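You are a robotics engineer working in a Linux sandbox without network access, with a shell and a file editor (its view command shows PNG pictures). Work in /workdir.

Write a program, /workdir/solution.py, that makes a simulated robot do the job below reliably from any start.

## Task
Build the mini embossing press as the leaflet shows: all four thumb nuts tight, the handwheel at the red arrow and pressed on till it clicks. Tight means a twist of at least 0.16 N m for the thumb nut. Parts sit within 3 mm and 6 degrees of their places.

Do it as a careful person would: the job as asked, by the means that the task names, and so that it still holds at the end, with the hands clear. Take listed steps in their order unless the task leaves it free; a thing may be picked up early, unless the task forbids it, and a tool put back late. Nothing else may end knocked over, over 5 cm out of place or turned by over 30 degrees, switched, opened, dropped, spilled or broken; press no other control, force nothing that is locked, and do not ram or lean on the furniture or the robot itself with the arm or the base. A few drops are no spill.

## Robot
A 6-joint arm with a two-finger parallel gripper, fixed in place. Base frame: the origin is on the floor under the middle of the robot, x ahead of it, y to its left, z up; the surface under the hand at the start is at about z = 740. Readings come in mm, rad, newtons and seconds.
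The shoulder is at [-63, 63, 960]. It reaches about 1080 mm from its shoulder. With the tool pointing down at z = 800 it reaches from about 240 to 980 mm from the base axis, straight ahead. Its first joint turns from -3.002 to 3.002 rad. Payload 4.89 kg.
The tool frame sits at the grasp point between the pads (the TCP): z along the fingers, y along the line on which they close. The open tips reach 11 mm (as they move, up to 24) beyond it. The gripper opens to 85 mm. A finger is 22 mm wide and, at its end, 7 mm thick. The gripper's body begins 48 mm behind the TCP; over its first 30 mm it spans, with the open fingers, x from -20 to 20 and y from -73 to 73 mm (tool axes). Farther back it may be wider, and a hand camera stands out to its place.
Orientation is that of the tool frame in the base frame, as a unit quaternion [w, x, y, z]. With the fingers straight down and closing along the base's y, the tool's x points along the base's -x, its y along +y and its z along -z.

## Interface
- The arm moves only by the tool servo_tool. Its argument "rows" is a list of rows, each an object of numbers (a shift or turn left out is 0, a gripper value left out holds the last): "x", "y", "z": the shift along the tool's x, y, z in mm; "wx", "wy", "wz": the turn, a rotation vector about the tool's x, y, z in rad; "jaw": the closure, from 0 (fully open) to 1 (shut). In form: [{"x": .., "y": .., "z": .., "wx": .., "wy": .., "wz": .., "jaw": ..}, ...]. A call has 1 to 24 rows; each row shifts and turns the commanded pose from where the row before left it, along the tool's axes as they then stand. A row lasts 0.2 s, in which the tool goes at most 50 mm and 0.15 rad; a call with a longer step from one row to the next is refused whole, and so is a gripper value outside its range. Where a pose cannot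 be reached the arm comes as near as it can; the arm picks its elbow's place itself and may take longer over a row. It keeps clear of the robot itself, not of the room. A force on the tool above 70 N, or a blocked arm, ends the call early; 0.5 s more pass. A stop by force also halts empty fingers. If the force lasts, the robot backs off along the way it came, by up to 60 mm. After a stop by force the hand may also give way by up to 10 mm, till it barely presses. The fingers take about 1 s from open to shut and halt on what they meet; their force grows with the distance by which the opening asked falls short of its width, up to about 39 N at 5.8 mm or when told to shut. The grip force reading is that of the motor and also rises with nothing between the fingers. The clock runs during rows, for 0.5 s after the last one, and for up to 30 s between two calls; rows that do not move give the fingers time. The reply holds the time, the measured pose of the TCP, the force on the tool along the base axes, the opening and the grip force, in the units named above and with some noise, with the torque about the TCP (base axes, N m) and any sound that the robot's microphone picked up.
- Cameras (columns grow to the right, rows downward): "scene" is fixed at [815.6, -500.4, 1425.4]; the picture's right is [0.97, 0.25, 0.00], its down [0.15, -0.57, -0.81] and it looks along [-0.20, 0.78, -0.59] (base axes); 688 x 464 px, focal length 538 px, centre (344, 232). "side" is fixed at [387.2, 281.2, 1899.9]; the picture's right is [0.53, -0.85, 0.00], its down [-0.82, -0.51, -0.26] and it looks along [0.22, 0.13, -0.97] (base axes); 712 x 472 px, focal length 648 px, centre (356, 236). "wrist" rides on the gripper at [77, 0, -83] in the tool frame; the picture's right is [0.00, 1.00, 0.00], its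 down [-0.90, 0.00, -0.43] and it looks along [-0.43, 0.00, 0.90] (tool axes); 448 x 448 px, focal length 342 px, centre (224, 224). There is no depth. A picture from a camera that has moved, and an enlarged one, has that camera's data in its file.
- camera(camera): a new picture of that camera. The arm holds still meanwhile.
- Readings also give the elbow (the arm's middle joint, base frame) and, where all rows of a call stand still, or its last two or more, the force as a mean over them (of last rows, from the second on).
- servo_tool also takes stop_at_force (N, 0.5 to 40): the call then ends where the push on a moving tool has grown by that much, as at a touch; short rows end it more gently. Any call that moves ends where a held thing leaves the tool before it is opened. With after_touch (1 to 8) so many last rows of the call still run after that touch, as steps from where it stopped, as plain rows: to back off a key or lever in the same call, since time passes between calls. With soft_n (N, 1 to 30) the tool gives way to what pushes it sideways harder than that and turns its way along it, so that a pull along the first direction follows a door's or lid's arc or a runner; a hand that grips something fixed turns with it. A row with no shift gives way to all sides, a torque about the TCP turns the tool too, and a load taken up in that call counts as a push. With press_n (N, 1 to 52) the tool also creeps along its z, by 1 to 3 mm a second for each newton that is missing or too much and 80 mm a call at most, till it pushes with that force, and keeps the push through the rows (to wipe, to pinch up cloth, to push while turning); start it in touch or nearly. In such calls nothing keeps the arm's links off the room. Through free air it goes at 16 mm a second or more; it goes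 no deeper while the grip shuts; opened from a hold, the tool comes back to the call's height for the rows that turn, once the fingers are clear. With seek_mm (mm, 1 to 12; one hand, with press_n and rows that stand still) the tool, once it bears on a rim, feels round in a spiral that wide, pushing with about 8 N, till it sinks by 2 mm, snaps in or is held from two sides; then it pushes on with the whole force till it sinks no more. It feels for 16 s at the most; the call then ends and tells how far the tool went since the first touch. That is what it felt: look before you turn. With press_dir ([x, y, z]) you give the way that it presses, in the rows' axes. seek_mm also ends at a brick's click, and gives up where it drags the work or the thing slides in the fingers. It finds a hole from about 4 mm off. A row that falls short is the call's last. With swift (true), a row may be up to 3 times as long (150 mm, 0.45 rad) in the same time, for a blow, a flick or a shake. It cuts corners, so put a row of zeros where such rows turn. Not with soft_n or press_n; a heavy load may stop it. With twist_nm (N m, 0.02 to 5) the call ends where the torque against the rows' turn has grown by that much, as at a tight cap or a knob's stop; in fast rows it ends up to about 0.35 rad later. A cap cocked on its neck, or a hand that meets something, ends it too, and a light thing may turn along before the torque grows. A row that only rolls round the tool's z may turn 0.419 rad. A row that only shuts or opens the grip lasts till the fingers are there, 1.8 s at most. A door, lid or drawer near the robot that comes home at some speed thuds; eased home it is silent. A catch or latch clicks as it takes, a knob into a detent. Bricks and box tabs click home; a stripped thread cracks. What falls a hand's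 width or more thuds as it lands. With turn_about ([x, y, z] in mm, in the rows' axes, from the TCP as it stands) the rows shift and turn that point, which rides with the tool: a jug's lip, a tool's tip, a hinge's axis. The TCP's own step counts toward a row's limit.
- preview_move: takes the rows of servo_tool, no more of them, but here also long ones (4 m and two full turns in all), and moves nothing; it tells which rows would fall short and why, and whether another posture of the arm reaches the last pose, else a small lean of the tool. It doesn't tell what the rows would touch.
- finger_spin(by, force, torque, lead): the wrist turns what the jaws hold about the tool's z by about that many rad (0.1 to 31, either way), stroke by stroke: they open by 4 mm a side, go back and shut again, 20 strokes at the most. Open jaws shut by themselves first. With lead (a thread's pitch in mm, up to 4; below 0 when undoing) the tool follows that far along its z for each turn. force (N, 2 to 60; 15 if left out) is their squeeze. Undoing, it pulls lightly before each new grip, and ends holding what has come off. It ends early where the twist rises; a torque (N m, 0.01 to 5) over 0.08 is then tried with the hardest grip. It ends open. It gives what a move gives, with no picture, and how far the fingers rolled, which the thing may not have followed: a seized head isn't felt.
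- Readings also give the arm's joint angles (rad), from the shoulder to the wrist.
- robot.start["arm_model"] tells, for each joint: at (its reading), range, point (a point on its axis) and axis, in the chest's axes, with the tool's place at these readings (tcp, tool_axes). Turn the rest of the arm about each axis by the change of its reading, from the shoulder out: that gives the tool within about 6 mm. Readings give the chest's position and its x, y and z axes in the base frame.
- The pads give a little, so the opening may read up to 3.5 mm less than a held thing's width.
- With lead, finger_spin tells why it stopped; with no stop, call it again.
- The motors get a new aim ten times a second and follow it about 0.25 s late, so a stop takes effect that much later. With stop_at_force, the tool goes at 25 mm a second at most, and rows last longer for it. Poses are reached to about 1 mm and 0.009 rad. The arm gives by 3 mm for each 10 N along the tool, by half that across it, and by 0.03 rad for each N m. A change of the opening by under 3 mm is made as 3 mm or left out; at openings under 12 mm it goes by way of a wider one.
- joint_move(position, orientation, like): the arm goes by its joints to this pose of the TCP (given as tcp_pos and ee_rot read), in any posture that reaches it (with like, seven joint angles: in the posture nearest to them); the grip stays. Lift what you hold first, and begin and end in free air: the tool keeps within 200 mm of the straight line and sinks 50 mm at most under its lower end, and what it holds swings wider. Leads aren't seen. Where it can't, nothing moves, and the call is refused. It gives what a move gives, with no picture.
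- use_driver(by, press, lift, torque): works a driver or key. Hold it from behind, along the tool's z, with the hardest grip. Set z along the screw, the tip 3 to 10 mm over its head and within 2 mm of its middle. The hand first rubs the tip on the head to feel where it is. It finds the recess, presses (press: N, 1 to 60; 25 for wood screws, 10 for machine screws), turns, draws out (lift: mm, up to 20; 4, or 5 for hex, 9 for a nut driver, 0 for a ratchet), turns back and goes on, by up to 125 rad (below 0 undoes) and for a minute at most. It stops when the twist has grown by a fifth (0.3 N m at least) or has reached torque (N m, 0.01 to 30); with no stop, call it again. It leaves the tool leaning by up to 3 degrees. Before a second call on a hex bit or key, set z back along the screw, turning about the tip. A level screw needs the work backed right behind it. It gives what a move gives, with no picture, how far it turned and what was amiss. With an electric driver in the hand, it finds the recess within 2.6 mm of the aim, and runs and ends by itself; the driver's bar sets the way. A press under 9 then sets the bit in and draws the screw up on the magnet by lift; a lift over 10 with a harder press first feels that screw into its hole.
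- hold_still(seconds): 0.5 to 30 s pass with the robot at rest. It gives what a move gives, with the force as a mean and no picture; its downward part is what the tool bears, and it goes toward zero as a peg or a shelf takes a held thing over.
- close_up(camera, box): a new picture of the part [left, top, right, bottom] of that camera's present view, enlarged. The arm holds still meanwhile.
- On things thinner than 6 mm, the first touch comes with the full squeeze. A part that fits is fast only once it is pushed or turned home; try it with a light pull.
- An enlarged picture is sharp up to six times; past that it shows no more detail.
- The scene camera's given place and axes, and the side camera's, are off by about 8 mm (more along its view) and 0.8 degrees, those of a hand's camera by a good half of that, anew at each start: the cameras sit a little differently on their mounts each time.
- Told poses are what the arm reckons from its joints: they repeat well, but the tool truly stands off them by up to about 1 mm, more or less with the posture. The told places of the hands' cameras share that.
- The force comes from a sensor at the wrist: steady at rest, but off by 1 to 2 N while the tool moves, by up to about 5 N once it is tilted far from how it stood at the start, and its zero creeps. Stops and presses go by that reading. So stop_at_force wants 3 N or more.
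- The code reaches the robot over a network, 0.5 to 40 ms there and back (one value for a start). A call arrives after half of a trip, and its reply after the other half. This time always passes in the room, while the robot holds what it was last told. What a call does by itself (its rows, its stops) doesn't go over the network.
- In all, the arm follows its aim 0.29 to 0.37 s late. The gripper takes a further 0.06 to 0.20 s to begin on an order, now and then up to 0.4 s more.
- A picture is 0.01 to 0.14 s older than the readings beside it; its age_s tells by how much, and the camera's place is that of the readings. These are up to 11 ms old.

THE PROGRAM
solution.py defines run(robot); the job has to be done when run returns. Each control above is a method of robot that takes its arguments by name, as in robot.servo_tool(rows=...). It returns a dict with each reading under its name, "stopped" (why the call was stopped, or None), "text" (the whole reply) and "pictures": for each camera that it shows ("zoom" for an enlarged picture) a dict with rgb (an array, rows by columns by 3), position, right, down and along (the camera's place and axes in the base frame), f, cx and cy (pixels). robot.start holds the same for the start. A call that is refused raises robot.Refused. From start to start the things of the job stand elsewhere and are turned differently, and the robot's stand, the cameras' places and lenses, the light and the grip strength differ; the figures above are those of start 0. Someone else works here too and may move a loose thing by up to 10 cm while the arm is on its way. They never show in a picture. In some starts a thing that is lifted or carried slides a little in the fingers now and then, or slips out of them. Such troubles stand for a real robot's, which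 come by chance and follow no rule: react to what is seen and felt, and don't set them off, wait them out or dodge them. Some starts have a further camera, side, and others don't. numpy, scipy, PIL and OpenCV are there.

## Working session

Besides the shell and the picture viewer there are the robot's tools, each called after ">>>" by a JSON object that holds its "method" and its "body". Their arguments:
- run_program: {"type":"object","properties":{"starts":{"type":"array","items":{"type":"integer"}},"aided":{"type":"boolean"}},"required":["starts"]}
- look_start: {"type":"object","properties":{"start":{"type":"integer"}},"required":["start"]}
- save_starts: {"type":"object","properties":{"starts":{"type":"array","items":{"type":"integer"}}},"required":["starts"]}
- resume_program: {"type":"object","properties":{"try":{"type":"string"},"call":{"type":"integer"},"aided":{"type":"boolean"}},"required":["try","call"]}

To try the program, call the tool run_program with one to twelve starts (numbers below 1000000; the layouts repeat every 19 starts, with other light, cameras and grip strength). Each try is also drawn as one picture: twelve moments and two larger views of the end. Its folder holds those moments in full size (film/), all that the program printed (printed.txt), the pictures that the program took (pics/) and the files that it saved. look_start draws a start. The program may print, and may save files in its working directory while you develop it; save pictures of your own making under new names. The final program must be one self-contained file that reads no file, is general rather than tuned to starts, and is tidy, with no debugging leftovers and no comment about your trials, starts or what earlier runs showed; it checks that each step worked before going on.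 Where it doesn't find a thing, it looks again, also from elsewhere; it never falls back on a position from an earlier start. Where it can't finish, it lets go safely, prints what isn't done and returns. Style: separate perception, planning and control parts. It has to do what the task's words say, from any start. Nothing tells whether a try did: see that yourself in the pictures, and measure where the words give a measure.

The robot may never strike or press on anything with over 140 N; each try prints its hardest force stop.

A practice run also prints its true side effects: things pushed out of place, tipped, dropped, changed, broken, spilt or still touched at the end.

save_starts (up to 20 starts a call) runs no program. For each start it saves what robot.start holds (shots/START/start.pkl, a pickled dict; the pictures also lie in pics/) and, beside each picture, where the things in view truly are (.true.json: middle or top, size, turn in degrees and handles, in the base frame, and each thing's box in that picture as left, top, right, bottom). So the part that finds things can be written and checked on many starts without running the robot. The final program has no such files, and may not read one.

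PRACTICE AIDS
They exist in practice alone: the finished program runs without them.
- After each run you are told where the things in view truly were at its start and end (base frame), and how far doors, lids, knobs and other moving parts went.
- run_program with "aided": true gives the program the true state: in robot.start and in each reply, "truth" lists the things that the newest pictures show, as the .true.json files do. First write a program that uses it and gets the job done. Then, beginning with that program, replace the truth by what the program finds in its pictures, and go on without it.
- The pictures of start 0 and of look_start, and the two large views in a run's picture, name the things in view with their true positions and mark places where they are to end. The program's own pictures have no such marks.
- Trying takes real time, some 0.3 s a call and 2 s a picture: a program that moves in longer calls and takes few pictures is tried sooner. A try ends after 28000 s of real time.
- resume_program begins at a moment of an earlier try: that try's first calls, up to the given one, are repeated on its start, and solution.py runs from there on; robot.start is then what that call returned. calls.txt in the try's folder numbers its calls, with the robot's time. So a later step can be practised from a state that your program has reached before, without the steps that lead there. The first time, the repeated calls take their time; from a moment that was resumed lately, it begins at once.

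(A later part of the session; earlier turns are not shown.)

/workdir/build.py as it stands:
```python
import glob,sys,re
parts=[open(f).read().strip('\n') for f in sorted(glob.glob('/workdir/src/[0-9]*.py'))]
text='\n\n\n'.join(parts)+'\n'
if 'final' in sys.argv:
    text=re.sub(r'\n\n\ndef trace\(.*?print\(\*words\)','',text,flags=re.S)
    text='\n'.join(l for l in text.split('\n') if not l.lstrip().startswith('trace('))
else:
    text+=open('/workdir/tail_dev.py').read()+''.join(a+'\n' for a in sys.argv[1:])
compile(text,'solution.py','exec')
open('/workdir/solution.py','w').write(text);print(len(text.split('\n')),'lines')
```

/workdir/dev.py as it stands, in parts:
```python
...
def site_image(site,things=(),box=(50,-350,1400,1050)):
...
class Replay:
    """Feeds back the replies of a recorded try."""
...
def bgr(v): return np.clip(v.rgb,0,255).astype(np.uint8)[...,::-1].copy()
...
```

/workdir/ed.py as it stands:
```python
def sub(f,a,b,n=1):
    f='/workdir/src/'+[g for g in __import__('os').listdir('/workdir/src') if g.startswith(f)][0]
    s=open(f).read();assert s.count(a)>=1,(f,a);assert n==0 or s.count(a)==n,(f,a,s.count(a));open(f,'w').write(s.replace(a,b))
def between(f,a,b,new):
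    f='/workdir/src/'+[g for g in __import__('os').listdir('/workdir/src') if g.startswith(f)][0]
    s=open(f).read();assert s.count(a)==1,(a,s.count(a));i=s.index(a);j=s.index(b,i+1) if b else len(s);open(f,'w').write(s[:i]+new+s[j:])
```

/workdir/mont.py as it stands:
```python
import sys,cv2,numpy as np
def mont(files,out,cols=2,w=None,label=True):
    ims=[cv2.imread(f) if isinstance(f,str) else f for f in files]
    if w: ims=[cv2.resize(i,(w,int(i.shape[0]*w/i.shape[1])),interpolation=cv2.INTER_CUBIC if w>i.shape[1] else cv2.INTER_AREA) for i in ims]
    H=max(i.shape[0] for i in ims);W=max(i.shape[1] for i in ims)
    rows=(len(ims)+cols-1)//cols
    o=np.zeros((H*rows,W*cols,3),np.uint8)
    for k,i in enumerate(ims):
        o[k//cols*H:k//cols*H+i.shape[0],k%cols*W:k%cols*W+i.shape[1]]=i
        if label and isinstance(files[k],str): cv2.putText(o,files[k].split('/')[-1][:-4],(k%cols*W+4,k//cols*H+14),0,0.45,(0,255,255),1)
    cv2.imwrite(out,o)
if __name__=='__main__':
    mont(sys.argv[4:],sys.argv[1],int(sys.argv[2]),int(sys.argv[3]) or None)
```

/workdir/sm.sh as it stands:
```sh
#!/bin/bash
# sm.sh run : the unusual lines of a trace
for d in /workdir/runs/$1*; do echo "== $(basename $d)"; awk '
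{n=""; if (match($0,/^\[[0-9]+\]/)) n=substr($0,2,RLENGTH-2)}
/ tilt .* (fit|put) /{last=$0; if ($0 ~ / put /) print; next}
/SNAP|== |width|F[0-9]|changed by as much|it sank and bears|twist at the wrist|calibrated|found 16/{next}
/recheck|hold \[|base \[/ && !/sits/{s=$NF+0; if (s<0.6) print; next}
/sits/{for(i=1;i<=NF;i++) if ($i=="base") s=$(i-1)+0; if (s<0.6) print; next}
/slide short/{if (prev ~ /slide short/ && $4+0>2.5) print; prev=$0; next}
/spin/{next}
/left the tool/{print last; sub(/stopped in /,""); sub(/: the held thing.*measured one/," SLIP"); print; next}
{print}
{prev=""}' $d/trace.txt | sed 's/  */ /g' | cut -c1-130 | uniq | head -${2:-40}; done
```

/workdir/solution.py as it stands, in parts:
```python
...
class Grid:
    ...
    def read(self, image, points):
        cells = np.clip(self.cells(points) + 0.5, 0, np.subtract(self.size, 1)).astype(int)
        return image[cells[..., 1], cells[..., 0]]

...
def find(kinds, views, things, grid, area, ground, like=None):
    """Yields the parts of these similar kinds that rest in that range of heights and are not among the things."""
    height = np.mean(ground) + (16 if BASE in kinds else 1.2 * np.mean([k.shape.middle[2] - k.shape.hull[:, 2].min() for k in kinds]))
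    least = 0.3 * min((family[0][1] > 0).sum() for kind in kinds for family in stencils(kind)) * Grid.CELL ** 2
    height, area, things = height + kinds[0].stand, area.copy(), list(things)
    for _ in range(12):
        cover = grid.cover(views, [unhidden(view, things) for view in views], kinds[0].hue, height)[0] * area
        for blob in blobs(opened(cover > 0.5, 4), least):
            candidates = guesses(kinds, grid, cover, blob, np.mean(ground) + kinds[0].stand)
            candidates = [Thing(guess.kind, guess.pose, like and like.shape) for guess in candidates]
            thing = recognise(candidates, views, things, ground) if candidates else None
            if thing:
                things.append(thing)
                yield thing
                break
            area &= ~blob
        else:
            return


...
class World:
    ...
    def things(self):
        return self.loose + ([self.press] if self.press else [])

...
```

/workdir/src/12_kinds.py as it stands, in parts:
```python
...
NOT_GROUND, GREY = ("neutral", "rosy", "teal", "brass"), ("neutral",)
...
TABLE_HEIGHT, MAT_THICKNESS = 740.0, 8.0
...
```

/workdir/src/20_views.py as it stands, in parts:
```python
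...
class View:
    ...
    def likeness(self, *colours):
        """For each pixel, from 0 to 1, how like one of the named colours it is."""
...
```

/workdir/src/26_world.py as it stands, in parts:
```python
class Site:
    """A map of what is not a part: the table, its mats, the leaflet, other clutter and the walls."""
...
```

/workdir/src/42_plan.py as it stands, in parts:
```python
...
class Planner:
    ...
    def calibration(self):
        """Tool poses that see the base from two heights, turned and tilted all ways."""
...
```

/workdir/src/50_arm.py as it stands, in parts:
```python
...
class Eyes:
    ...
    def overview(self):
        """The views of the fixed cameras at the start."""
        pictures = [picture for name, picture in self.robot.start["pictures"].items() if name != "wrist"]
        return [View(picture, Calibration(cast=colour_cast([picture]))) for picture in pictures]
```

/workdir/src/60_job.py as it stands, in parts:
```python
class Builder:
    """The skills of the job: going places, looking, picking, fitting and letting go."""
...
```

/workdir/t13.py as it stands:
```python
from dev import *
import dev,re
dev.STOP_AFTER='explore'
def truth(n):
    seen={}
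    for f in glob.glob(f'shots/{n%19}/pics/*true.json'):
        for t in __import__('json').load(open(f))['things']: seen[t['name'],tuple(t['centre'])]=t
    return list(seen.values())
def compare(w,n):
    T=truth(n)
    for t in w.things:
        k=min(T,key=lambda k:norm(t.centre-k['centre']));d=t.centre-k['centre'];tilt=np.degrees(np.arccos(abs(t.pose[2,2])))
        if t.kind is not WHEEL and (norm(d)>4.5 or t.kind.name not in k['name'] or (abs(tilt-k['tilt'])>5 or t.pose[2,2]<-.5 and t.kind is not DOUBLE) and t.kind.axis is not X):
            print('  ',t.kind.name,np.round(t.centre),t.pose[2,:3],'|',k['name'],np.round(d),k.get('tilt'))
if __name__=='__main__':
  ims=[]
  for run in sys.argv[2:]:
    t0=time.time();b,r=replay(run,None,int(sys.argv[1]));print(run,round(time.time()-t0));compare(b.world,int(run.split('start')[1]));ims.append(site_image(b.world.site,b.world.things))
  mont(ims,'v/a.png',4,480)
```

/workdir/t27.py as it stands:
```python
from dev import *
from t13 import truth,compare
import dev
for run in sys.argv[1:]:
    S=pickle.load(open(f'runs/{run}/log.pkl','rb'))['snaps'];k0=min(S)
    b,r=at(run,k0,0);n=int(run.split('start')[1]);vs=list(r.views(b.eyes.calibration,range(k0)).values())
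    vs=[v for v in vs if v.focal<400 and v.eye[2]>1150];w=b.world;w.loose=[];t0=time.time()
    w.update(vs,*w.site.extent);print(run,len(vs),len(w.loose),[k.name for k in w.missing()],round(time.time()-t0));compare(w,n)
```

View /workdir/v/a.png

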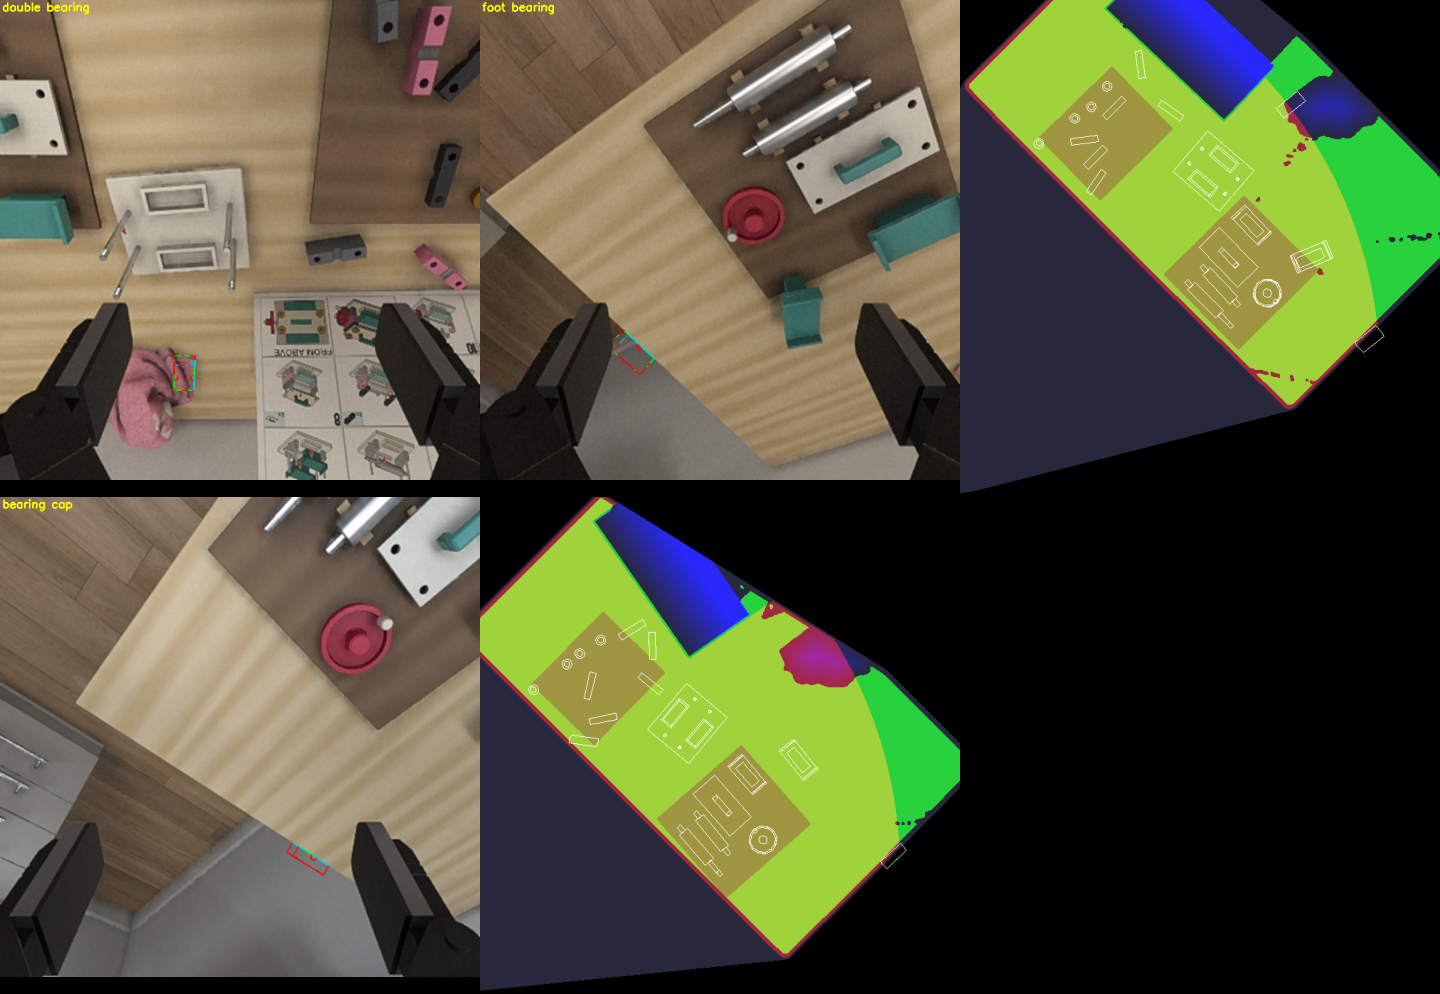

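```bash
cd /workdir && python - <<'E'
from ed import *
sub('24','''            if thing:
                things.append(thing)''','''            if thing and grid.read(area, thing.centre):
                things.append(thing)''')
E
python t27.py 025_start28 025_start29 024_start23 | cut -c1-150; python build.py && cp solution.py old/solution_026.py
```

```text
025_start28 10 16 [] 9
   feed table [1035.  323.  775.] [-0.17 -0.07  0.98] | feed table [ 2.  3. -2.] 11
   double bearing [556. 867. 752.] [-0.01 -0.01  1.  ] | double bearing [-0.  3. -5.] 0
025_start29 12 16 [] 9
   thumb nut [388. 646. 755.] [0.06 0.08 0.99] | thumb nut [ 2. -1.  0.] 0
   thumb nut [200. 506. 749.] [-0.11  0.11  0.99] | thumb nut [ 1. -2. -2.] 39
024_start23 12 16 [] 10
2229 lines
```

>>> {"method": "run_program", "body": {"starts": [20,25,26,27,30,31,33,34,35,36]}}

```text
start 20: the program ran to its end; ended at 1718 s after 676 calls; force stops 0; side effects: none; picture: runs/026_start20/film.png
truly, at the start (base frame, mm): press base middle [670.0, 483.0, 801.0], turned -74.0 degrees; foot bearing middle [403.0, 530.0, 765.0], turned 130.0 degrees; foot bearing middle [535.0, 622.0, 765.0], turned -45.0 degrees; double bearing middle [353.0, 579.0, 765.0], turned 50.0 degrees; double bearing middle [611.0, 701.0, 761.0], turned 165.0 degrees; bearing cap middle [259.0, 586.0, 754.0], turned -113.0 degrees; bearing cap middle [475.0, 700.0, 757.0], turned -65.0 degrees; long drive roller middle [738.0, 151.0, 763.0], turned 45.0 degrees; short idle roller middle [768.0, 202.0, 763.0], turned 45.0 degrees; feed table middle [871.0, 358.0, 779.0], turned 102.0 degrees; feed table middle [1010.0, 289.0, 778.0], turned 16.0 degrees; handle plate middle [792.0, 283.0, 776.0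], turned -45.0 degrees; thumb nut middle [286.0, 664.0, 755.0], turned 15.0 degrees; thumb nut middle [349.0, 672.0, 755.0], turned 40.0 degrees; thumb nut middle [421.0, 728.0, 755.0], turned 76.0 degrees; thumb nut middle [555.0, 743.0, 747.0], turned -172.0 degrees
truly, at the end (base frame, mm): press base middle [669.0, 483.0, 801.0], turned -124.0 degrees; foot bearing middle [706.0, 538.0, 773.0], turned 56.0 degrees; foot bearing middle [631.0, 428.0, 773.0], turned -124.0 degrees; double bearing middle [706.0, 538.0, 807.0], turned 56.0 degrees; double bearing middle [633.0, 428.0, 807.0], turned 56.0 degrees; bearing cap middle [632.0, 428.0, 833.0], turned -124.0 degrees; bearing cap middle [705.0, 538.0, 833.0], turned -124.0 degrees; long drive roller middle [661.0, 472.0, 789.0], turned 146.0 degrees; short idle roller middle [669.0, 483.0, 823.0], turned 146.0 degrees; feed table middle [631.0, 508.0, 787.0], turned 56.0 degrees; feed table middle [706.0, 458.0, 787.0], turned 57.0 degrees; handle plate middle [670.0, 483.0, 860.0], turned -124.0 degrees; thumb nut middle [654.0, 413.0, 856.0], turned 88.0 degrees; thumb nut middle [728.0, 523.0, 856.0], turned 88.0 degrees; thumb nut middle [610.0, 443.0, 856.0], turned 150.0 degrees; thumb nut middle [683.0, 553.0, 856.0], turned -122.0 degrees
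Setback: the part slipped out of the fingers.
Setback: the part slipped out of the fingers.
Setback: the part slipped out of the fingers.
The press is built.
real s 1265 cpu 81 calls 676 pictures 211

start 25: the program ran to its end; ended at 1604 s after 595 calls; force stops 0; side effects: none; picture: runs/026_start25/film.png
truly, at the start (base frame, mm): press base middle [714.0, 414.0, 801.0], turned -52.0 degrees; foot bearing middle [475.0, 399.0, 765.0], turned -94.0 degrees; foot bearing middle [568.0, 503.0, 765.0], turned 21.0 degrees; double bearing middle [416.0, 483.0, 765.0], turned 21.0 degrees; double bearing middle [522.0, 629.0, 762.0], turned -40.0 degrees; bearing cap middle [381.0, 313.0, 749.0], turned -63.0 degrees; bearing cap middle [497.0, 697.0, 749.0], turned 150.0 degrees; long drive roller middle [716.0, 39.0, 763.0], turned 41.0 degrees; short idle roller middle [749.0, 88.0, 763.0], turned 41.0 degrees; feed table middle [849.0, 253.0, 779.0], turned -49.0 degrees; feed table middle [1051.0, 193.0, 771.0], turned -157.0 degrees; handle plate middle [779.0, 166.0, 776.0], turned -49.0 degrees; thumb nut middle [288.0, 469.0, 755.0], turned -23.0 degrees; thumb nut middle [338.0, 536.0, 755.0], turned -135.0 degrees; thumb nut middle [383.0, 581.0, 755.0], turned -135.0 degrees; thumb nut middle [429.0, 626.0, 755.0], turned -135.0 degrees
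truly, at the end (base frame, mm): press base middle [715.0, 413.0, 801.0], turned -119.0 degrees; foot bearing middle [748.0, 471.0, 773.0], turned 61.0 degrees; foot bearing middle [683.0, 356.0, 773.0], turned 61.0 degrees; double bearing middle [683.0, 355.0, 807.0], turned 61.0 degrees; double bearing middle [748.0, 471.0, 807.0], turned -119.0 degrees; bearing cap middle [748.0, 471.0, 833.0], turned 61.0 degrees; bearing cap middle [684.0, 354.0, 833.0], turned 61.0 degrees; long drive roller middle [709.0, 401.0, 789.0], turned 151.0 degrees; short idle roller middle [716.0, 412.0, 823.0], turned 151.0 degrees; feed table middle [676.0, 435.0, 787.0], turned -120.0 degrees; feed table middle [755.0, 391.0, 787.0], turned -119.0 degrees; handle plate middle [716.0, 413.0, 860.0], turned -119.0 degrees; thumb nut middle [724.0, 484.0, 856.0], turned -19.0 degrees; thumb nut middle [707.0, 342.0, 856.0], turned -110.0 degrees; thumb nut middle [771.0, 458.0, 856.0], turned -119.0 degrees; thumb nut middle [660.0, 368.0, 856.0], turned -97.0 degrees
Setback: the bearing cap is not where it was.
Setback: the bearing cap is not where it was.
The press is built.
real s 1166 cpu 83 calls 595 pictures 188

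start 26: the program ran to its end; ended at 1602 s after 556 calls; force stops 0; side effects: none; picture: runs/026_start26/film.png
truly, at the start (base frame, mm): press base middle [759.0, 469.0, 801.0], turned 46.0 degrees; foot bearing middle [462.0, 436.0, 765.0], turned 31.0 degrees; foot bearing middle [623.0, 632.0, 757.0], turned -154.0 degrees; double bearing middle [466.0, 527.0, 765.0], turned 54.0 degrees; double bearing middle [518.0, 602.0, 765.0], turned 135.0 degrees; bearing cap middle [370.0, 403.0, 755.0], turned -36.0 degrees; bearing cap middle [571.0, 567.0, 757.0], turned -22.0 degrees; long drive roller middle [744.0, 83.0, 763.0], turned 47.0 degrees; short idle roller middle [771.0, 135.0, 763.0], turned 47.0 degrees; feed table middle [852.0, 310.0, 779.0], turned -43.0 degrees; feed table middle [995.0, 271.0, 775.0], turned 87.0 degrees; handle plate middle [792.0, 216.0, 776.0], turned -43.0 degrees; thumb nut middle [293.0, 561.0, 755.0], turned -135.0 degrees; thumb nut middle [338.0, 607.0, 755.0], turned -135.0 degrees; thumb nut middle [383.0, 652.0, 755.0], turned -135.0 degrees; thumb nut middle [494.0, 749.0, 747.0], turned 108.0 degrees
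truly, at the end (base frame, mm): press base middle [735.0, 457.0, 801.0], turned -144.0 degrees; foot bearing middle [789.0, 496.0, 773.0], turned 36.0 degrees; foot bearing middle [682.0, 419.0, 773.0], turned -144.0 degrees; double bearing middle [682.0, 419.0, 807.0], turned -144.0 degrees; double bearing middle [789.0, 496.0, 807.0], turned 36.0 degrees; bearing cap middle [789.0, 495.0, 833.0], turned -145.0 degrees; bearing cap middle [682.0, 419.0, 833.0], turned -144.0 degrees; long drive roller middle [724.0, 449.0, 789.0], turned 125.0 degrees; short idle roller middle [735.0, 457.0, 823.0], turned -54.0 degrees; feed table middle [709.0, 494.0, 787.0], turned -145.0 degrees; feed table middle [761.0, 421.0, 787.0], turned 35.0 degrees; handle plate middle [736.0, 457.0, 860.0], turned -144.0 degrees; thumb nut middle [773.0, 518.0, 856.0], turned 147.0 degrees; thumb nut middle [665.0, 441.0, 856.0], turned -78.0 degrees; thumb nut middle [804.0, 474.0, 856.0], turned -46.0 degrees; thumb nut middle [697.0, 397.0, 856.0], turned 179.0 degrees
The press is built.
real s 1294 cpu 67 calls 556 pictures 170

start 27: the program ran to its end; ended at 1499 s after 523 calls; force stops 0; side effects: none; picture: runs/026_start27/film.png
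truly, at the start (base frame, mm): press base middle [661.0, 443.0, 801.0], turned -16.0 degrees; foot bearing middle [375.0, 425.0, 765.0], turned 159.0 degrees; foot bearing middle [503.0, 613.0, 765.0], turned 133.0 degrees; double bearing middle [405.0, 507.0, 765.0], turned 23.0 degrees; double bearing middle [611.0, 624.0, 761.0], turned 160.0 degrees; bearing cap middle [317.0, 469.0, 756.0], turned 81.0 degrees; bearing cap middle [483.0, 738.0, 753.0], turned 80.0 degrees; long drive roller middle [723.0, 69.0, 763.0], turned 44.0 degrees; short idle roller middle [753.0, 119.0, 763.0], turned 44.0 degrees; feed table middle [862.0, 281.0, 779.0], turned -143.0 degrees; feed table middle [1025.0, 300.0, 771.0], turned 115.0 degrees; handle plate middle [779.0, 199.0, 776.0], turned -46.0 degrees; thumb nut middle [249.0, 544.0, 755.0], turned -103.0 degrees; thumb nut middle [338.0, 607.0, 755.0], turned -135.0 degrees; thumb nut middle [382.0, 626.0, 755.0], turned -145.0 degrees; thumb nut middle [434.0, 653.0, 755.0], turned -163.0 degrees
truly, at the end (base frame, mm): press base middle [661.0, 443.0, 801.0], turned -125.0 degrees; foot bearing middle [700.0, 498.0, 773.0], turned 55.0 degrees; foot bearing middle [623.0, 390.0, 773.0], turned 54.0 degrees; double bearing middle [700.0, 498.0, 807.0], turned 55.0 degrees; double bearing middle [623.0, 389.0, 807.0], turned -126.0 degrees; bearing cap middle [699.0, 498.0, 833.0], turned 55.0 degrees; bearing cap middle [622.0, 390.0, 833.0], turned 55.0 degrees; long drive roller middle [653.0, 433.0, 789.0], turned 144.0 degrees; short idle roller middle [661.0, 444.0, 823.0], turned 145.0 degrees; feed table middle [624.0, 470.0, 787.0], turned -125.0 degrees; feed table middle [698.0, 417.0, 787.0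], turned -125.0 degrees; handle plate middle [661.0, 443.0, 860.0], turned -126.0 degrees; thumb nut middle [645.0, 374.0, 856.0], turned -3.0 degrees; thumb nut middle [721.0, 481.0, 856.0], turned -125.0 degrees; thumb nut middle [601.0, 405.0, 856.0], turned -93.0 degrees; thumb nut middle [677.0, 513.0, 856.0], turned -73.0 degrees
Setback: the feed table is not where it was.
The press is built.
real s 1132 cpu 62 calls 523 pictures 166

start 30: the program ran to its end; ended at 1564 s after 545 calls; force stops 0; side effects: none; picture: runs/026_start30/film.png
truly, at the start (base frame, mm): press base middle [764.0, 471.0, 801.0], turned -130.0 degrees; foot bearing middle [420.0, 439.0, 765.0], turned 7.0 degrees; foot bearing middle [596.0, 611.0, 765.0], turned -132.0 degrees; double bearing middle [425.0, 529.0, 765.0], turned -44.0 degrees; double bearing middle [549.0, 736.0, 762.0], turned 111.0 degrees; bearing cap middle [508.0, 632.0, 757.0], turned -144.0 degrees; bearing cap middle [654.0, 695.0, 749.0], turned 57.0 degrees; long drive roller middle [774.0, 116.0, 763.0], turned 45.0 degrees; short idle roller middle [803.0, 167.0, 763.0], turned 45.0 degrees; feed table middle [891.0, 339.0, 779.0], turned -45.0 degrees; feed table middle [1011.0, 246.0, 779.0], turned 120.0 degrees; handle plate middle [827.0, 247.0, 776.0], turned -45.0 degrees; thumb nut middle [320.0, 631.0, 755.0], turned 44.0 degrees; thumb nut middle [389.0, 634.0, 755.0], turned 137.0 degrees; thumb nut middle [410.0, 683.0, 755.0], turned -134.0 degrees; thumb nut middle [527.0, 792.0, 747.0], turned -55.0 degrees
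truly, at the end (base frame, mm): press base middle [727.0, 460.0, 801.0], turned -130.0 degrees; foot bearing middle [770.0, 511.0, 773.0], turned -130.0 degrees; foot bearing middle [685.0, 409.0, 773.0], turned -130.0 degrees; double bearing middle [770.0, 511.0, 807.0], turned -130.0 degrees; double bearing middle [684.0, 409.0, 807.0], turned -131.0 degrees; bearing cap middle [684.0, 410.0, 833.0], turned -131.0 degrees; bearing cap middle [770.0, 510.0, 833.0], turned 50.0 degrees; long drive roller middle [718.0, 450.0, 789.0], turned 140.0 degrees; short idle roller middle [727.0, 460.0, 823.0], turned 139.0 degrees; feed table middle [692.0, 489.0, 787.0], turned -130.0 degrees; feed table middle [761.0, 431.0, 787.0], turned 50.0 degrees; handle plate middle [727.0, 461.0, 860.0], turned -130.0 degrees; thumb nut middle [705.0, 392.0, 856.0], turned 82.0 degrees; thumb nut middle [749.0, 528.0, 856.0], turned -128.0 degrees; thumb nut middle [664.0, 427.0, 856.0], turned -76.0 degrees; thumb nut middle [790.0, 493.0, 856.0], turned 30.0 degrees
Setback: the feed table is not where it was.
The press is built.
real s 1191 cpu 65 calls 545 pictures 170

start 31: the program ran to its end; ended at 1509 s after 532 calls; force stops 0; side effects: none; picture: runs/026_start31/film.png
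truly, at the start (base frame, mm): press base middle [607.0, 500.0, 801.0], turned 71.0 degrees; foot bearing middle [270.0, 450.0, 765.0], turned -120.0 degrees; foot bearing middle [426.0, 586.0, 765.0], turned -45.0 degrees; double bearing middle [216.0, 514.0, 765.0], turned -2.0 degrees; double bearing middle [515.0, 663.0, 757.0], turned -18.0 degrees; bearing cap middle [348.0, 510.0, 757.0], turned -48.0 degrees; bearing cap middle [375.0, 776.0, 754.0], turned -84.0 degrees; long drive roller middle [624.0, 124.0, 763.0], turned 45.0 degrees; short idle roller middle [654.0, 175.0, 763.0], turned 45.0 degrees; feed table middle [731.0, 369.0, 779.0], turned -101.0 degrees; feed table middle [901.0, 309.0, 771.0], turned -31.0 degrees; handle plate middle [678.0, 255.0, 776.0], turned -45.0 degrees; thumb nut middle [185.0, 597.0, 755.0], turned -135.0 degrees; thumb nut middle [226.0, 622.0, 755.0], turned 83.0 degrees; thumb nut middle [293.0, 696.0, 755.0], turned 56.0 degrees; thumb nut middle [321.0, 732.0, 755.0], turned -135.0 degrees
truly, at the end (base frame, mm): press base middle [606.0, 500.0, 801.0], turned -159.0 degrees; foot bearing middle [669.0, 523.0, 773.0], turned 21.0 degrees; foot bearing middle [544.0, 476.0, 773.0], turned 21.0 degrees; double bearing middle [544.0, 477.0, 807.0], turned 21.0 degrees; double bearing middle [668.0, 524.0, 807.0], turned -159.0 degrees; bearing cap middle [544.0, 476.0, 833.0], turned -159.0 degrees; bearing cap middle [668.0, 524.0, 833.0], turned -159.0 degrees; long drive roller middle [594.0, 495.0, 789.0], turned 111.0 degrees; short idle roller middle [607.0, 500.0, 823.0], turned 111.0 degrees; feed table middle [590.0, 542.0, 787.0], turned -159.0 degrees; feed table middle [622.0, 458.0, 787.0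], turned -159.0 degrees; handle plate middle [607.0, 501.0, 860.0], turned -159.0 degrees; thumb nut middle [677.0, 498.0, 856.0], turned -96.0 degrees; thumb nut middle [554.0, 451.0, 856.0], turned 142.0 degrees; thumb nut middle [658.0, 549.0, 856.0], turned 113.0 degrees; thumb nut middle [535.0, 502.0, 856.0], turned -9.0 degrees
Setback: the thumb nut is not where it was.
The press is built.
real s 1176 cpu 63 calls 532 pictures 166

start 33: the program ran to its end; ended at 1666 s after 634 calls; force stops 0; side effects: none; picture: runs/026_start33/film.png
truly, at the start (base frame, mm): press base middle [613.0, 420.0, 801.0], turned -14.0 degrees; foot bearing middle [382.0, 521.0, 765.0], turned 133.0 degrees; foot bearing middle [428.0, 516.0, 765.0], turned -45.0 degrees; double bearing middle [145.0, 469.0, 749.0], turned 36.0 degrees; double bearing middle [390.0, 728.0, 757.0], turned 57.0 degrees; bearing cap middle [337.0, 400.0, 757.0], turned 115.0 degrees; bearing cap middle [450.0, 638.0, 749.0], turned 65.0 degrees; long drive roller middle [632.0, 46.0, 763.0], turned 45.0 degrees; short idle roller middle [662.0, 96.0, 763.0], turned 45.0 degrees; feed table middle [749.0, 269.0, 779.0], turned -45.0 degrees; feed table middle [984.0, 299.0, 771.0], turned -64.0 degrees; handle plate middle [686.0, 177.0, 776.0], turned -45.0 degrees; thumb nut middle [199.0, 523.0, 755.0], turned 90.0 degrees; thumb nut middle [232.0, 571.0, 755.0], turned -135.0 degrees; thumb nut middle [296.0, 600.0, 755.0], turned 91.0 degrees; thumb nut middle [322.0, 662.0, 755.0], turned -135.0 degrees
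truly, at the end (base frame, mm): press base middle [613.0, 420.0, 801.0], turned -124.0 degrees; foot bearing middle [650.0, 476.0, 773.0], turned 56.0 degrees; foot bearing middle [576.0, 365.0, 773.0], turned 56.0 degrees; double bearing middle [575.0, 366.0, 807.0], turned -125.0 degrees; double bearing middle [650.0, 475.0, 807.0], turned -124.0 degrees; bearing cap middle [650.0, 476.0, 833.0], turned 56.0 degrees; bearing cap middle [576.0, 366.0, 833.0], turned -124.0 degrees; long drive roller middle [605.0, 409.0, 789.0], turned 146.0 degrees; short idle roller middle [613.0, 421.0, 823.0], turned 146.0 degrees; feed table middle [575.0, 446.0, 787.0], turned -124.0 degrees; feed table middle [650.0, 395.0, 787.0], turned 55.0 degrees; handle plate middle [613.0, 420.0, 860.0], turned -125.0 degrees; thumb nut middle [598.0, 350.0, 856.0], turned 108.0 degrees; thumb nut middle [672.0, 460.0, 856.0], turned -118.0 degrees; thumb nut middle [627.0, 490.0, 856.0], turned 155.0 degrees; thumb nut middle [553.0, 381.0, 856.0], turned -102.0 degrees
Setback: the part slipped out of the fingers.
Setback: the part slipped out of the fingers.
Setback: the part slipped out of the fingers.
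The press is built.
real s 1185 cpu 75 calls 634 pictures 203

start 34: the program ran to its end; ended at 1737 s after 670 calls; force stops 0; side effects: none; picture: runs/026_start34/film.png
truly, at the start (base frame, mm): press base middle [688.0, 474.0, 801.0], turned -42.0 degrees; foot bearing middle [401.0, 492.0, 765.0], turned -10.0 degrees; foot bearing middle [569.0, 554.0, 765.0], turned 12.0 degrees; double bearing middle [436.0, 561.0, 765.0], turned 48.0 degrees; double bearing middle [474.0, 629.0, 765.0], turned 154.0 degrees; bearing cap middle [321.0, 457.0, 755.0], turned -167.0 degrees; bearing cap middle [470.0, 750.0, 749.0], turned 45.0 degrees; long drive roller middle [736.0, 65.0, 763.0], turned 49.0 degrees; short idle roller middle [762.0, 118.0, 763.0], turned 49.0 degrees; feed table middle [794.0, 333.0, 779.0], turned -46.0 degrees; feed table middle [980.0, 249.0, 776.0], turned 58.0 degrees; handle plate middle [774.0, 222.0, 776.0], turned -45.0 degrees; thumb nut middle [274.0, 560.0, 755.0], turned 177.0 degrees; thumb nut middle [338.0, 607.0, 755.0], turned -135.0 degrees; thumb nut middle [383.0, 652.0, 755.0], turned -135.0 degrees; thumb nut middle [428.0, 697.0, 755.0], turned -135.0 degrees
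truly, at the end (base frame, mm): press base middle [690.0, 474.0, 801.0], turned -122.0 degrees; foot bearing middle [726.0, 531.0, 773.0], turned -122.0 degrees; foot bearing middle [655.0, 418.0, 773.0], turned -122.0 degrees; double bearing middle [655.0, 419.0, 807.0], turned 58.0 degrees; double bearing middle [726.0, 531.0, 807.0], turned 58.0 degrees; bearing cap middle [655.0, 418.0, 833.0], turned -122.0 degrees; bearing cap middle [725.0, 531.0, 833.0], turned 58.0 degrees; long drive roller middle [683.0, 463.0, 789.0], turned 148.0 degrees; short idle roller middle [690.0, 474.0, 823.0], turned 148.0 degrees; feed table middle [652.0, 499.0, 787.0], turned -122.0 degrees; feed table middle [728.0, 450.0, 787.0], turned 58.0 degrees; handle plate middle [690.0, 475.0, 860.0], turned -123.0 degrees; thumb nut middle [678.0, 404.0, 856.0], turned -89.0 degrees; thumb nut middle [748.0, 516.0, 856.0], turned 57.0 degrees; thumb nut middle [632.0, 433.0, 856.0], turned -60.0 degrees; thumb nut middle [702.0, 545.0, 856.0], turned -24.0 degrees
Setback: the part slipped out of the fingers.
Setback: the bearing cap is not where it was.
Setback: the part slipped out of the fingers.
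The press is built.
real s 1277 cpu 83 calls 670 pictures 211

start 35: the program ran to its end; ended at 0 s after 0 calls; force stops 0; side effects: none; picture: runs/026_start35/film.png
truly, at the start (base frame, mm): press base middle [671.0, 423.0, 801.0], turned -125.0 degrees; foot bearing middle [433.0, 455.0, 765.0], turned -153.0 degrees; foot bearing middle [525.0, 531.0, 765.0], turned 59.0 degrees; double bearing middle [331.0, 440.0, 765.0], turned 92.0 degrees; double bearing middle [593.0, 614.0, 757.0], turned -24.0 degrees; bearing cap middle [387.0, 360.0, 757.0], turned -1.0 degrees; bearing cap middle [494.0, 638.0, 755.0], turned 175.0 degrees; long drive roller middle [683.0, 48.0, 763.0], turned 44.0 degrees; short idle roller middle [714.0, 99.0, 763.0], turned 44.0 degrees; feed table middle [772.0, 306.0, 779.0], turned -114.0 degrees; feed table middle [949.0, 165.0, 779.0], turned -114.0 degrees; handle plate middle [739.0, 179.0, 776.0], turned -46.0 degrees; thumb nut middle [249.0, 451.0, 752.0], turned 144.0 degrees; thumb nut middle [303.0, 571.0, 755.0], turned -135.0 degrees; thumb nut middle [355.0, 658.0, 755.0], turned 148.0 degrees; thumb nut middle [411.0, 675.0, 755.0], turned 150.0 degrees
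truly, at the end (base frame, mm): press base middle [671.0, 423.0, 801.0], turned -125.0 degrees; foot bearing middle [433.0, 455.0, 765.0], turned -153.0 degrees; foot bearing middle [525.0, 531.0, 765.0], turned 59.0 degrees; double bearing middle [331.0, 440.0, 765.0], turned 92.0 degrees; double bearing middle [593.0, 614.0, 757.0], turned -24.0 degrees; bearing cap middle [387.0, 360.0, 757.0], turned -1.0 degrees; bearing cap middle [494.0, 638.0, 755.0], turned 175.0 degrees; long drive roller middle [683.0, 48.0, 763.0], turned 44.0 degrees; short idle roller middle [714.0, 99.0, 763.0], turned 44.0 degrees; feed table middle [772.0, 306.0, 779.0], turned -114.0 degrees; feed table middle [949.0, 165.0, 779.0], turned -114.0 degrees; handle plate middle [739.0, 179.0, 776.0], turned -46.0 degrees; thumb nut middle [249.0, 451.0, 752.0], turned 144.0 degrees; thumb nut middle [303.0, 571.0, 755.0], turned -135.0 degrees; thumb nut middle [355.0, 658.0, 755.0], turned 148.0 degrees; thumb nut middle [411.0, 675.0, 755.0], turned 150.0 degrees
Looking again: too few views of the table.
Looking again: too few views of the table.
Looking again: too few views of the table.
Stopped: the table could not be made out. Not done: 2 x foot bearing, 1 x long drive roller, 2 x feed table, 2 x double bearing, 1 x short idle roller, 2 x bearing cap, 1 x handle plate, 4 x thumb nut, 1 x handwheel
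On leaving: there is no free route.
real s 49 cpu 19 calls 0 pictures 0

start 36: the program ran to its end; ended at 671 s after 375 calls; force stops 0; side effects: none; picture: runs/026_start36/film.png
truly, at the start (base frame, mm): press base middle [706.0, 397.0, 801.0], turned -44.0 degrees; foot bearing middle [438.0, 385.0, 765.0], turned -45.0 degrees; foot bearing middle [614.0, 499.0, 763.0], turned -107.0 degrees; double bearing middle [407.0, 479.0, 765.0], turned 170.0 degrees; double bearing middle [576.0, 570.0, 762.0], turned -28.0 degrees; bearing cap middle [382.0, 328.0, 755.0], turned 25.0 degrees; bearing cap middle [517.0, 682.0, 749.0], turned 112.0 degrees; long drive roller middle [738.0, 10.0, 763.0], turned 45.0 degrees; short idle roller middle [768.0, 61.0, 763.0], turned 45.0 degrees; feed table middle [803.0, 271.0, 779.0], turned -53.0 degrees; feed table middle [992.0, 185.0, 775.0], turned -1.0 degrees; handle plate middle [792.0, 141.0, 776.0], turned -45.0 degrees; thumb nut middle [296.0, 477.0, 755.0], turned 158.0 degrees; thumb nut middle [313.0, 548.0, 755.0], turned -23.0 degrees; thumb nut middle [402.0, 577.0, 755.0], turned -156.0 degrees; thumb nut middle [429.0, 626.0, 755.0], turned -135.0 degrees
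truly, at the end (base frame, mm): press base middle [705.0, 396.0, 801.0], turned -144.0 degrees; foot bearing middle [758.0, 435.0, 773.0], turned -144.0 degrees; foot bearing middle [652.0, 356.0, 773.0], turned -144.0 degrees; double bearing middle [407.0, 479.0, 765.0], turned 170.0 degrees; double bearing middle [576.0, 570.0, 762.0], turned -28.0 degrees; bearing cap middle [382.0, 328.0, 755.0], turned 25.0 degrees; bearing cap middle [517.0, 682.0, 749.0], turned 112.0 degrees; long drive roller middle [738.0, 10.0, 763.0], turned 45.0 degrees; short idle roller middle [768.0, 61.0, 763.0], turned 45.0 degrees; feed table middle [803.0, 271.0, 779.0], turned -53.0 degrees; feed table middle [992.0, 185.0, 775.0], turned -1.0 degrees; handle plate middle [792.0, 141.0, 776.0], turned -45.0 degrees; thumb nut middle [296.0, 477.0, 755.0], turned 158.0 degrees; thumb nut middle [313.0, 548.0, 755.0], turned -23.0 degrees; thumb nut middle [402.0, 577.0, 755.0], turned -156.0 degrees; thumb nut middle [429.0, 626.0, 755.0], turned -135.0 degrees
Setback: the foot bearing is not where it was.
Setback: the foot bearing does not go on.
Setback: the long drive roller is not where it was.
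Setback: no long drive roller is in sight.
Setback: no long drive roller is in sight.
Setback: no long drive roller is in sight.
Setback: no long drive roller is in sight.
Setback: no long drive roller is in sight.
Setback: no long drive roller is in sight.
Stopped: the long drive roller could not be fitted. Not done: 1 x long drive roller, 2 x feed table, 2 x double bearing, 1 x short idle roller, 2 x bearing cap, 1 x handle plate, 4 x thumb nut, 1 x handwheel
real s 486 cpu 117 calls 375 pictures 156
```

```bash
cd /workdir && ./sm.sh 026 24 | cut -c1-120; cat > t29.py <<'E'
from dev import *
r=Replay('026_start35');b=Builder(r);r.owner=b
vs=b.eyes.overview();print(len(vs),[v.calibration.cast for v in vs])
s=Site(vs,[],TABLE_HEIGHT)
ims=[site_image(s,box=(-500,-900,1500,1300))]
for v in vs: ims+=[bgr(v),(np.dstack([v.likeness('wood'),v.likeness('mat'),v.likeness(*NOT_GROUND)])*255).astype(np.uint8)]
mont(ims,'v/a.png',3,520)
E
python t29.py
```

```text
== 026_start20
[48] moving the base by [ 0. 0. 0. 0. 0. -50.]
[176] feed table [1009. 289. 777.] [-0.19 -0.1 0.98] tilt 20 w 51.9 70 cost 14.0 put [228. 780. 740.]
[199] feed table [227. 780. 771.] [-0. 0.01 1. ] tilt 0 w 51.9 70 cost 1.7 fit [ 0. 45. 16.]
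[209] stop: row 3 SLIP [227.5 779.7 937.5] [-0.5 -0.3 -0.5] 33.2
Setback: the part slipped out of the fingers.
[217] sought; missing []
[246] double bearing [610. 701. 761.] [0.05 0.09 0.99] tilt 10 w 17.75 36 cost 2.6 fit [66. 0. 67.]
[257] stop: row 4 SLIP [612.4 695.6 944.9] [ 0. 0.2 -0.1] 0.0
Setback: the part slipped out of the fingers.
[264] sought; missing []
[272] thumb nut [617. 698. 748.] [1. 0. 0.] tilt 1 w 26.2 44 cost 10.7 put [480. 612. 755.]
[293] double bearing [617. 698. 748.] [ 1. -0. -0.] tilt 0 w 75.7 85 cost 13.8 put [228. 752. 748.]
[338] double bearing [228. 753. 748.] [ 1. 0.01 -0.01] tilt 46 w 75.7 85 cost 20.3 put [228. 752. 757.]
[360] double bearing [228. 751. 757.] [0. 0. 1.] tilt 0 w 17.75 36 cost 1.2 fit [66. 0. 67.]
[368] stop: row 5 SLIP [227.5 751.1 834.5] [-0.3 -0.2 -0.4] 0.0
Setback: the part slipped out of the fingers.
[375] sought; missing []
[379] double bearing [220. 724. 748.] [ 1. 0. -0.] tilt 30 w 75.7 85 cost 20.5 put [200. 724. 757.]
[490] slide short 22.9 force [ 0.4 1. -0.9] off [-0.1 0.2 22.9 0.2 0.1 0.1]
[669] slide short 12.3 force [ 0.3 -2.8 -0.4] off [ -6.6 -10.4 -0.6 0.2 -0.2 0.2]
[670] heard: snap
The press is built.
== 026_start25
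[50] moving the base by [ 0. 0. 0. 0. 0. -70.]
[134] recheck [-0. 0.1 0.2 -0. 0. -0. ] 0.59
[181] feed table [1051. 192. 769.] [-0. 0. 1.] tilt 30 w 51.9 70 cost 13.5 put [564. 248. 739.]
[268] slide short 58.6 force [0.8 0.9 1.1] off [-0. -0.3 58.6 -0.1 0.3 0.1]
Setback: the bearing cap is not where it was.
[318] sought; missing []
Setback: the bearing cap is not where it was.
[328] sought; missing []
[332] bearing cap [381. 312. 748.] [1. 0.01 0. ] tilt 0 w 75.7 85 cost 12.8 put [536. 304. 748.]
[352] bearing cap [535. 303. 748.] [1. 0.01 0.01] tilt 44 w 75.7 85 cost 20.2 put [536. 304. 748.]
[364] hold [-0.96 -0.17 2.23 0.08 3.22 -0.03] 0.57
[364] hold [-1.56 -0.23 2.92 0.19 3.29 0.05] 0.57
[382] hold [-1.92 0. 0.2 -0.15 0.53 -0.63] 0.59
[438] slide short 5.6 force [0.7 0.3 0.2] off [ 0.2 0.4 5.6 0.1 -0.3 -0.3]
[590] heard: snap
The press is built.
== 026_start26
[48] moving the base by [-24. -12. 0. -0. 0. 170.]
[115] slide short 92.5 force [0.2 0.1 1.2] off [ 0.6 -0.3 92.5 -0.2 0. -0.1]
[130] handle plate [738. 76. 748.] [-0.01 0. 1. ] tilt 0 w 15.6 34 cost 10.6 put [592. 304. 739.]
[157] recheck [ 0.1 0.1 0.1 0. 0. -0. ] 0.57
[194] slide short 4.9 force [-0.8 -0.5 0.6] off [ 0.6 0.7 10.9 -0. -0. -0.2]
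[204] feed table [995. 271. 774.] [-0.11 0.09 0.99] tilt 21 w 6 24 cost 17.6 put [844. 248. 747.]
[292] slide short 58.2 force [-0.4 -0.2 0.7] off [ 0.1 0.4 58.2 -0.1 0.1 -0.2]
[313] hold [-1.02 0.09 2.18 0. -1.88 0.39] 0.49
[313] hold [-6.56 -0.38 8.49 0. -8.85 0.29] 0.54
[346] slide short 23.9 force [-0.1 -0.2 1. ] off [ 0.8 -0. 23.9 0.1 -0.2 0.1]
[396] slide short 5.8 force [0.5 0.1 1.5] off [ 0.6 0.1 5.8 -0.3 0.5 0.1]
[549] slide short 3.1 force [1.6 0.4 2. ] off [-2.4 -2. 0.4 -0.1 -0.1 -0. ]
[550] heard: snap
The press is built.
== 026_start27
[52] moving the base by [ 0. 0. 0. -0. 0. -110.]
[184] recheck [ 1.9 0.2 -0.6 0.7 2.5 0.6] 0.09
Setback: the feed table is not where it was.
[192] sought; missing []
[313] slide short 36.6 force [ 0.2 -0.4 1.1] off [ 0.2 -0.3 36.6 0.2 -0.1 -0. ]
[315] slide short 23.5 force [ 0. -0.6 1.7] off [ 0. -0. 23.5 0. 0. 0. ]
[340] slide short 23.9 force [ 1. -0.1 1.7] off [-0.1 0.6 23.9 -0. 0. -0. ]
[518] heard: snap
The press is built.
== 026_start30
[50] moving the base by [-36. -12. 0. 0. 0. 0.]
[183] recheck [-0.4 1.2 -1. -0.7 -0.5 1.6] 0.1
Setback: the feed table is not where it was.
[191] sought; missing []
[315] slide short 22.7 force [-0.1 0.6 0.3] off [ 0. 0.5 22.7 0.2 -0.1 0.1]
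[340] slide short 23.3 force [0.2 0.1 1. ] off [-0.1 0.5 23.3 -0. -0.3 -0. ]
[365] slide short 19.0 force [0.3 0.6 0.7] off [ 0.8 0.1 19. 0.3 -0.2 -0. ]
[439] thumb nut [527. 792. 746.] [-0. 0. 1.] tilt 15 w 26.2 44 cost 11.4 put [452. 668. 754.]
[539] slide short 4.1 force [1.4 0.4 3.4] off [-2.7 -3.1 -0.1 -0. -0.2 0.1]
[540] heard: snap
The press is built.
== 026_start31
[52] moving the base by [ 0. 0. 0. -0. 0. 130.]
[121] slide short 44.9 force [-0.1 0.8 -0.8] off [ 0.5 -0.1 44.9 -0.1 0.1 0.2]
[225] base [-0.08 0.18 -0.12 0. -0. -0.03] 0.58
[302] slide short 22.2 force [ 1.5 0.8 -1.2] off [ 0.8 0.8 22.2 -0.2 0.4 -0.1]
[327] slide short 22.3 force [0.8 0.4 0.3] off [ 0.6 -0.3 22.3 0.5 -0. -0. ]
[355] slide short 20.3 force [0.2 1.2 1.1] off [ 0. 0.3 20.3 -0.2 -0.5 -0. ]
[439] base [ 0.06 -0.2 -0.13 0.01 0. 0.09] 0.55
[439] base [ 0.05 -0.26 -0.11 0.01 0. 0.1 ] 0.55
[439] base [ 0.06 -0.25 -0.11 0.01 0. 0.1 ] 0.55
[442] base [ 0.06 0.01 0.06 0.01 -0.01 0.03] 0.57
[465] recheck [-0.2 0. -0.1 -0.9 -0.3 1. ] 0.03
Setback: the thumb nut is not where it was.
[473] sought; missing []
[521] base [ 0.07 -0.33 0.28 -0.01 0.01 0.04] 0.57
[526] slide short 2.7 force [0.8 3.1 3.9] off [-2.6 -1. 0.3 -0.2 -0.4 -0. ]
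[527] heard: snap
The press is built.
== 026_start33
[54] moving the base by [ 0. 0. 0. -0. 0. -110.]
[211] double bearing [390. 728. 756.] [-0. 0.01 1. ] tilt 0 w 17.75 36 cost 1.2 fit [66. 0. 67.]
[219] stop: row 4 SLIP [390.5 728.3 833.4] [ 0.2 -0.2 -0.2] 0.0
Setback: the part slipped out of the fingers.
[226] sought; missing []
[230] double bearing [371. 710. 748.] [ 1. -0. -0.01] tilt 31 w 75.7 85 cost 20.5 put [228. 752. 757.]
[250] double bearing [145. 469. 748.] [1. 0.01 0. ] tilt 45 w 75.7 85 cost 20.3 put [312. 500. 765.]
[271] double bearing [312. 499. 765.] [0. 0. 1.] tilt 0 w 17.75 36 cost 1.2 fit [66. 0. 67.]
[279] stop: row 5 SLIP [311.9 498.9 842.9] [ 0.2 -0.4 -0.1] 0.0
Setback: the part slipped out of the fingers.
[286] sought; missing []
[330] slide short 57.8 force [-0.1 0.4 -0.7] off [-0.2 -0.6 57.8 0.1 -0.1 0.6]
[382] slide short 22.7 force [0. 0. 1.] off [ 0.3 0. 22.7 -0.4 -0.1 -0.2]
[392] bearing cap [451. 640. 749.] [ 0.95 -0.02 0.3 ] tilt 27 w 75.7 85 cost 18.2 put [368. 528. 757.]
[436] handle plate [686. 177. 776.] [-0. -0. 1.] tilt 0 w 15.6 34 cost 0.8 fit [ 0. 0. 102.]
[446] stop: row 4 SLIP [684.7 176.6 947. ] [ 0.1 -0.6 -0.2] 0.0
Setback: the part slipped out of the fingers.
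[453] sought; missing []
[629] heard: snap
The press is built.
== 026_start34
[52] moving the base by [ 0. 0. 0. 0. 0. -80.]
[174] slide short 4.6 force [-0.2 0.6 0.1] off [ 0.4 0.9 10.6 -0.1 0.1 -0.1]
[184] feed table [980. 249. 774.] [-0.16 0.03 0.99] tilt 21 w 51.9 70 cost 12.8 put [592. 276. 738.]
[192] stop: row 4 SLIP [978.9 244.8 854.7] [ 0.7 -0.1 0.6] 40.8
Setback: the part slipped out of the fingers.
[199] sought; missing []
[305] bearing cap [471. 750. 747.] [1. 0. 0.01] tilt 1 w 75.7 85 cost 12.8 put [480. 584. 755.]
[325] bearing cap [480. 583. 755.] [ 1. -0.01 -0. ] tilt 1 w 75.7 85 cost 12.8 put [536. 360. 747.]
Setback: the bearing cap is not where it was.
[351] sought; missing []
[355] bearing cap [535. 359. 748.] [1. 0.01 0.03] tilt 43 w 75.7 85 cost 20.0 put [536. 360. 747.]
[420] slide short 22.9 force [-0.4 0.1 -0.5] off [-0.1 0.5 22.9 0.1 0.1 0.5]
[446] slide short 19.7 force [-1.7 -0.2 0.8] off [-0.1 -0.3 19.7 0.1 -0.4 -0.1]
[448] slide short 6.5 force [-1.6 -0.1 -0.7] off [-0.4 -0.1 6.5 0.2 -0.1 0. ]
[469] heard: thud
[459] thumb nut [429. 697. 754.] [0.02 0.03 1. ] tilt 2 w 26.2 44 cost 0.9 fit [-66. -27. 116.]
[469] stop: row 8 SLIP [623.3 602.7 910.4] [-0.8 0.6 0.9] 0.0
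Setback: the part slipped out of the fingers.
[476] sought; missing []
[480] thumb nut [572. 622. 752.] [-0.47 0.43 -0.77] tilt 20 w 26.2 44 cost 15.0 put [508. 584. 759.]
[502] thumb nut [511. 584. 759.] [ 0.95 0.32 -0. ] tilt 45 w 26.2 44 cost 18.4 put [508. 584. 754.]
[665] heard: snap
The press is built.
== 026_start35
[0] viewpoint skipped: there is no free route
Looking again: too few views of the table.
[0] viewpoint skipped: there is no free route
Looking again: too few views of the table.
[0] viewpoint skipped: there is no free route
Looking again: too few views of the table.
Stopped: the table could not be made out. Not done: 2 x foot bearing, 1 x long drive roller, 2 x feed table, 2 x double 
On leaving: there is no free route.
== 026_start36
[50] moving the base by [ 0. 0. 0. 0. 0. -100.]
[105] recheck [ 0.2 0.2 0.1 0.1 -0.1 -0.2] 0.02
Setback: the foot bearing is not where it was.
[113] sought; missing []
[136] slide short 3.8 force [-0.1 0.4 0.9] off [-0. -0. 3.8 -0.1 0.1 -0. ]
[138] slide short 3.5 force [-0.5 0.2 0.5] off [-0.1 -0. 3.5 0. 0. 0. ]
[140] slide short 3.9 force [0.4 0.8 1. ] off [-0. -0. 3.9 0. 0. 0. ]
[142] slide short 3.6 force [-2.2 -2.9 1.8] off [-0.8 0.6 3.6 0. 0. 0. ]
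Setback: the foot bearing does not go on.
Setback: the long drive roller is not where it was.
[228] sought; missing ['long drive roller']
Setback: no long drive roller is in sight.
[258] sought; missing ['long drive roller']
Setback: no long drive roller is in sight.
[286] sought; missing ['long drive roller']
Setback: no long drive roller is in sight.
[316] sought; missing ['long drive roller']
Setback: no long drive roller is in sight.
[346] sought; missing ['long drive roller']
Setback: no long drive roller is in sight.
[374] sought; missing ['long drive roller']
Setback: no long drive roller is in sight.
Stopped: the long drive roller could not be fitted. Not done: 1 x long drive roller, 2 x feed table, 2 x double bearing,
2 [array([-0.03,  0.01], dtype=float32), array([-0.01,  0.04], dtype=float32)]
```

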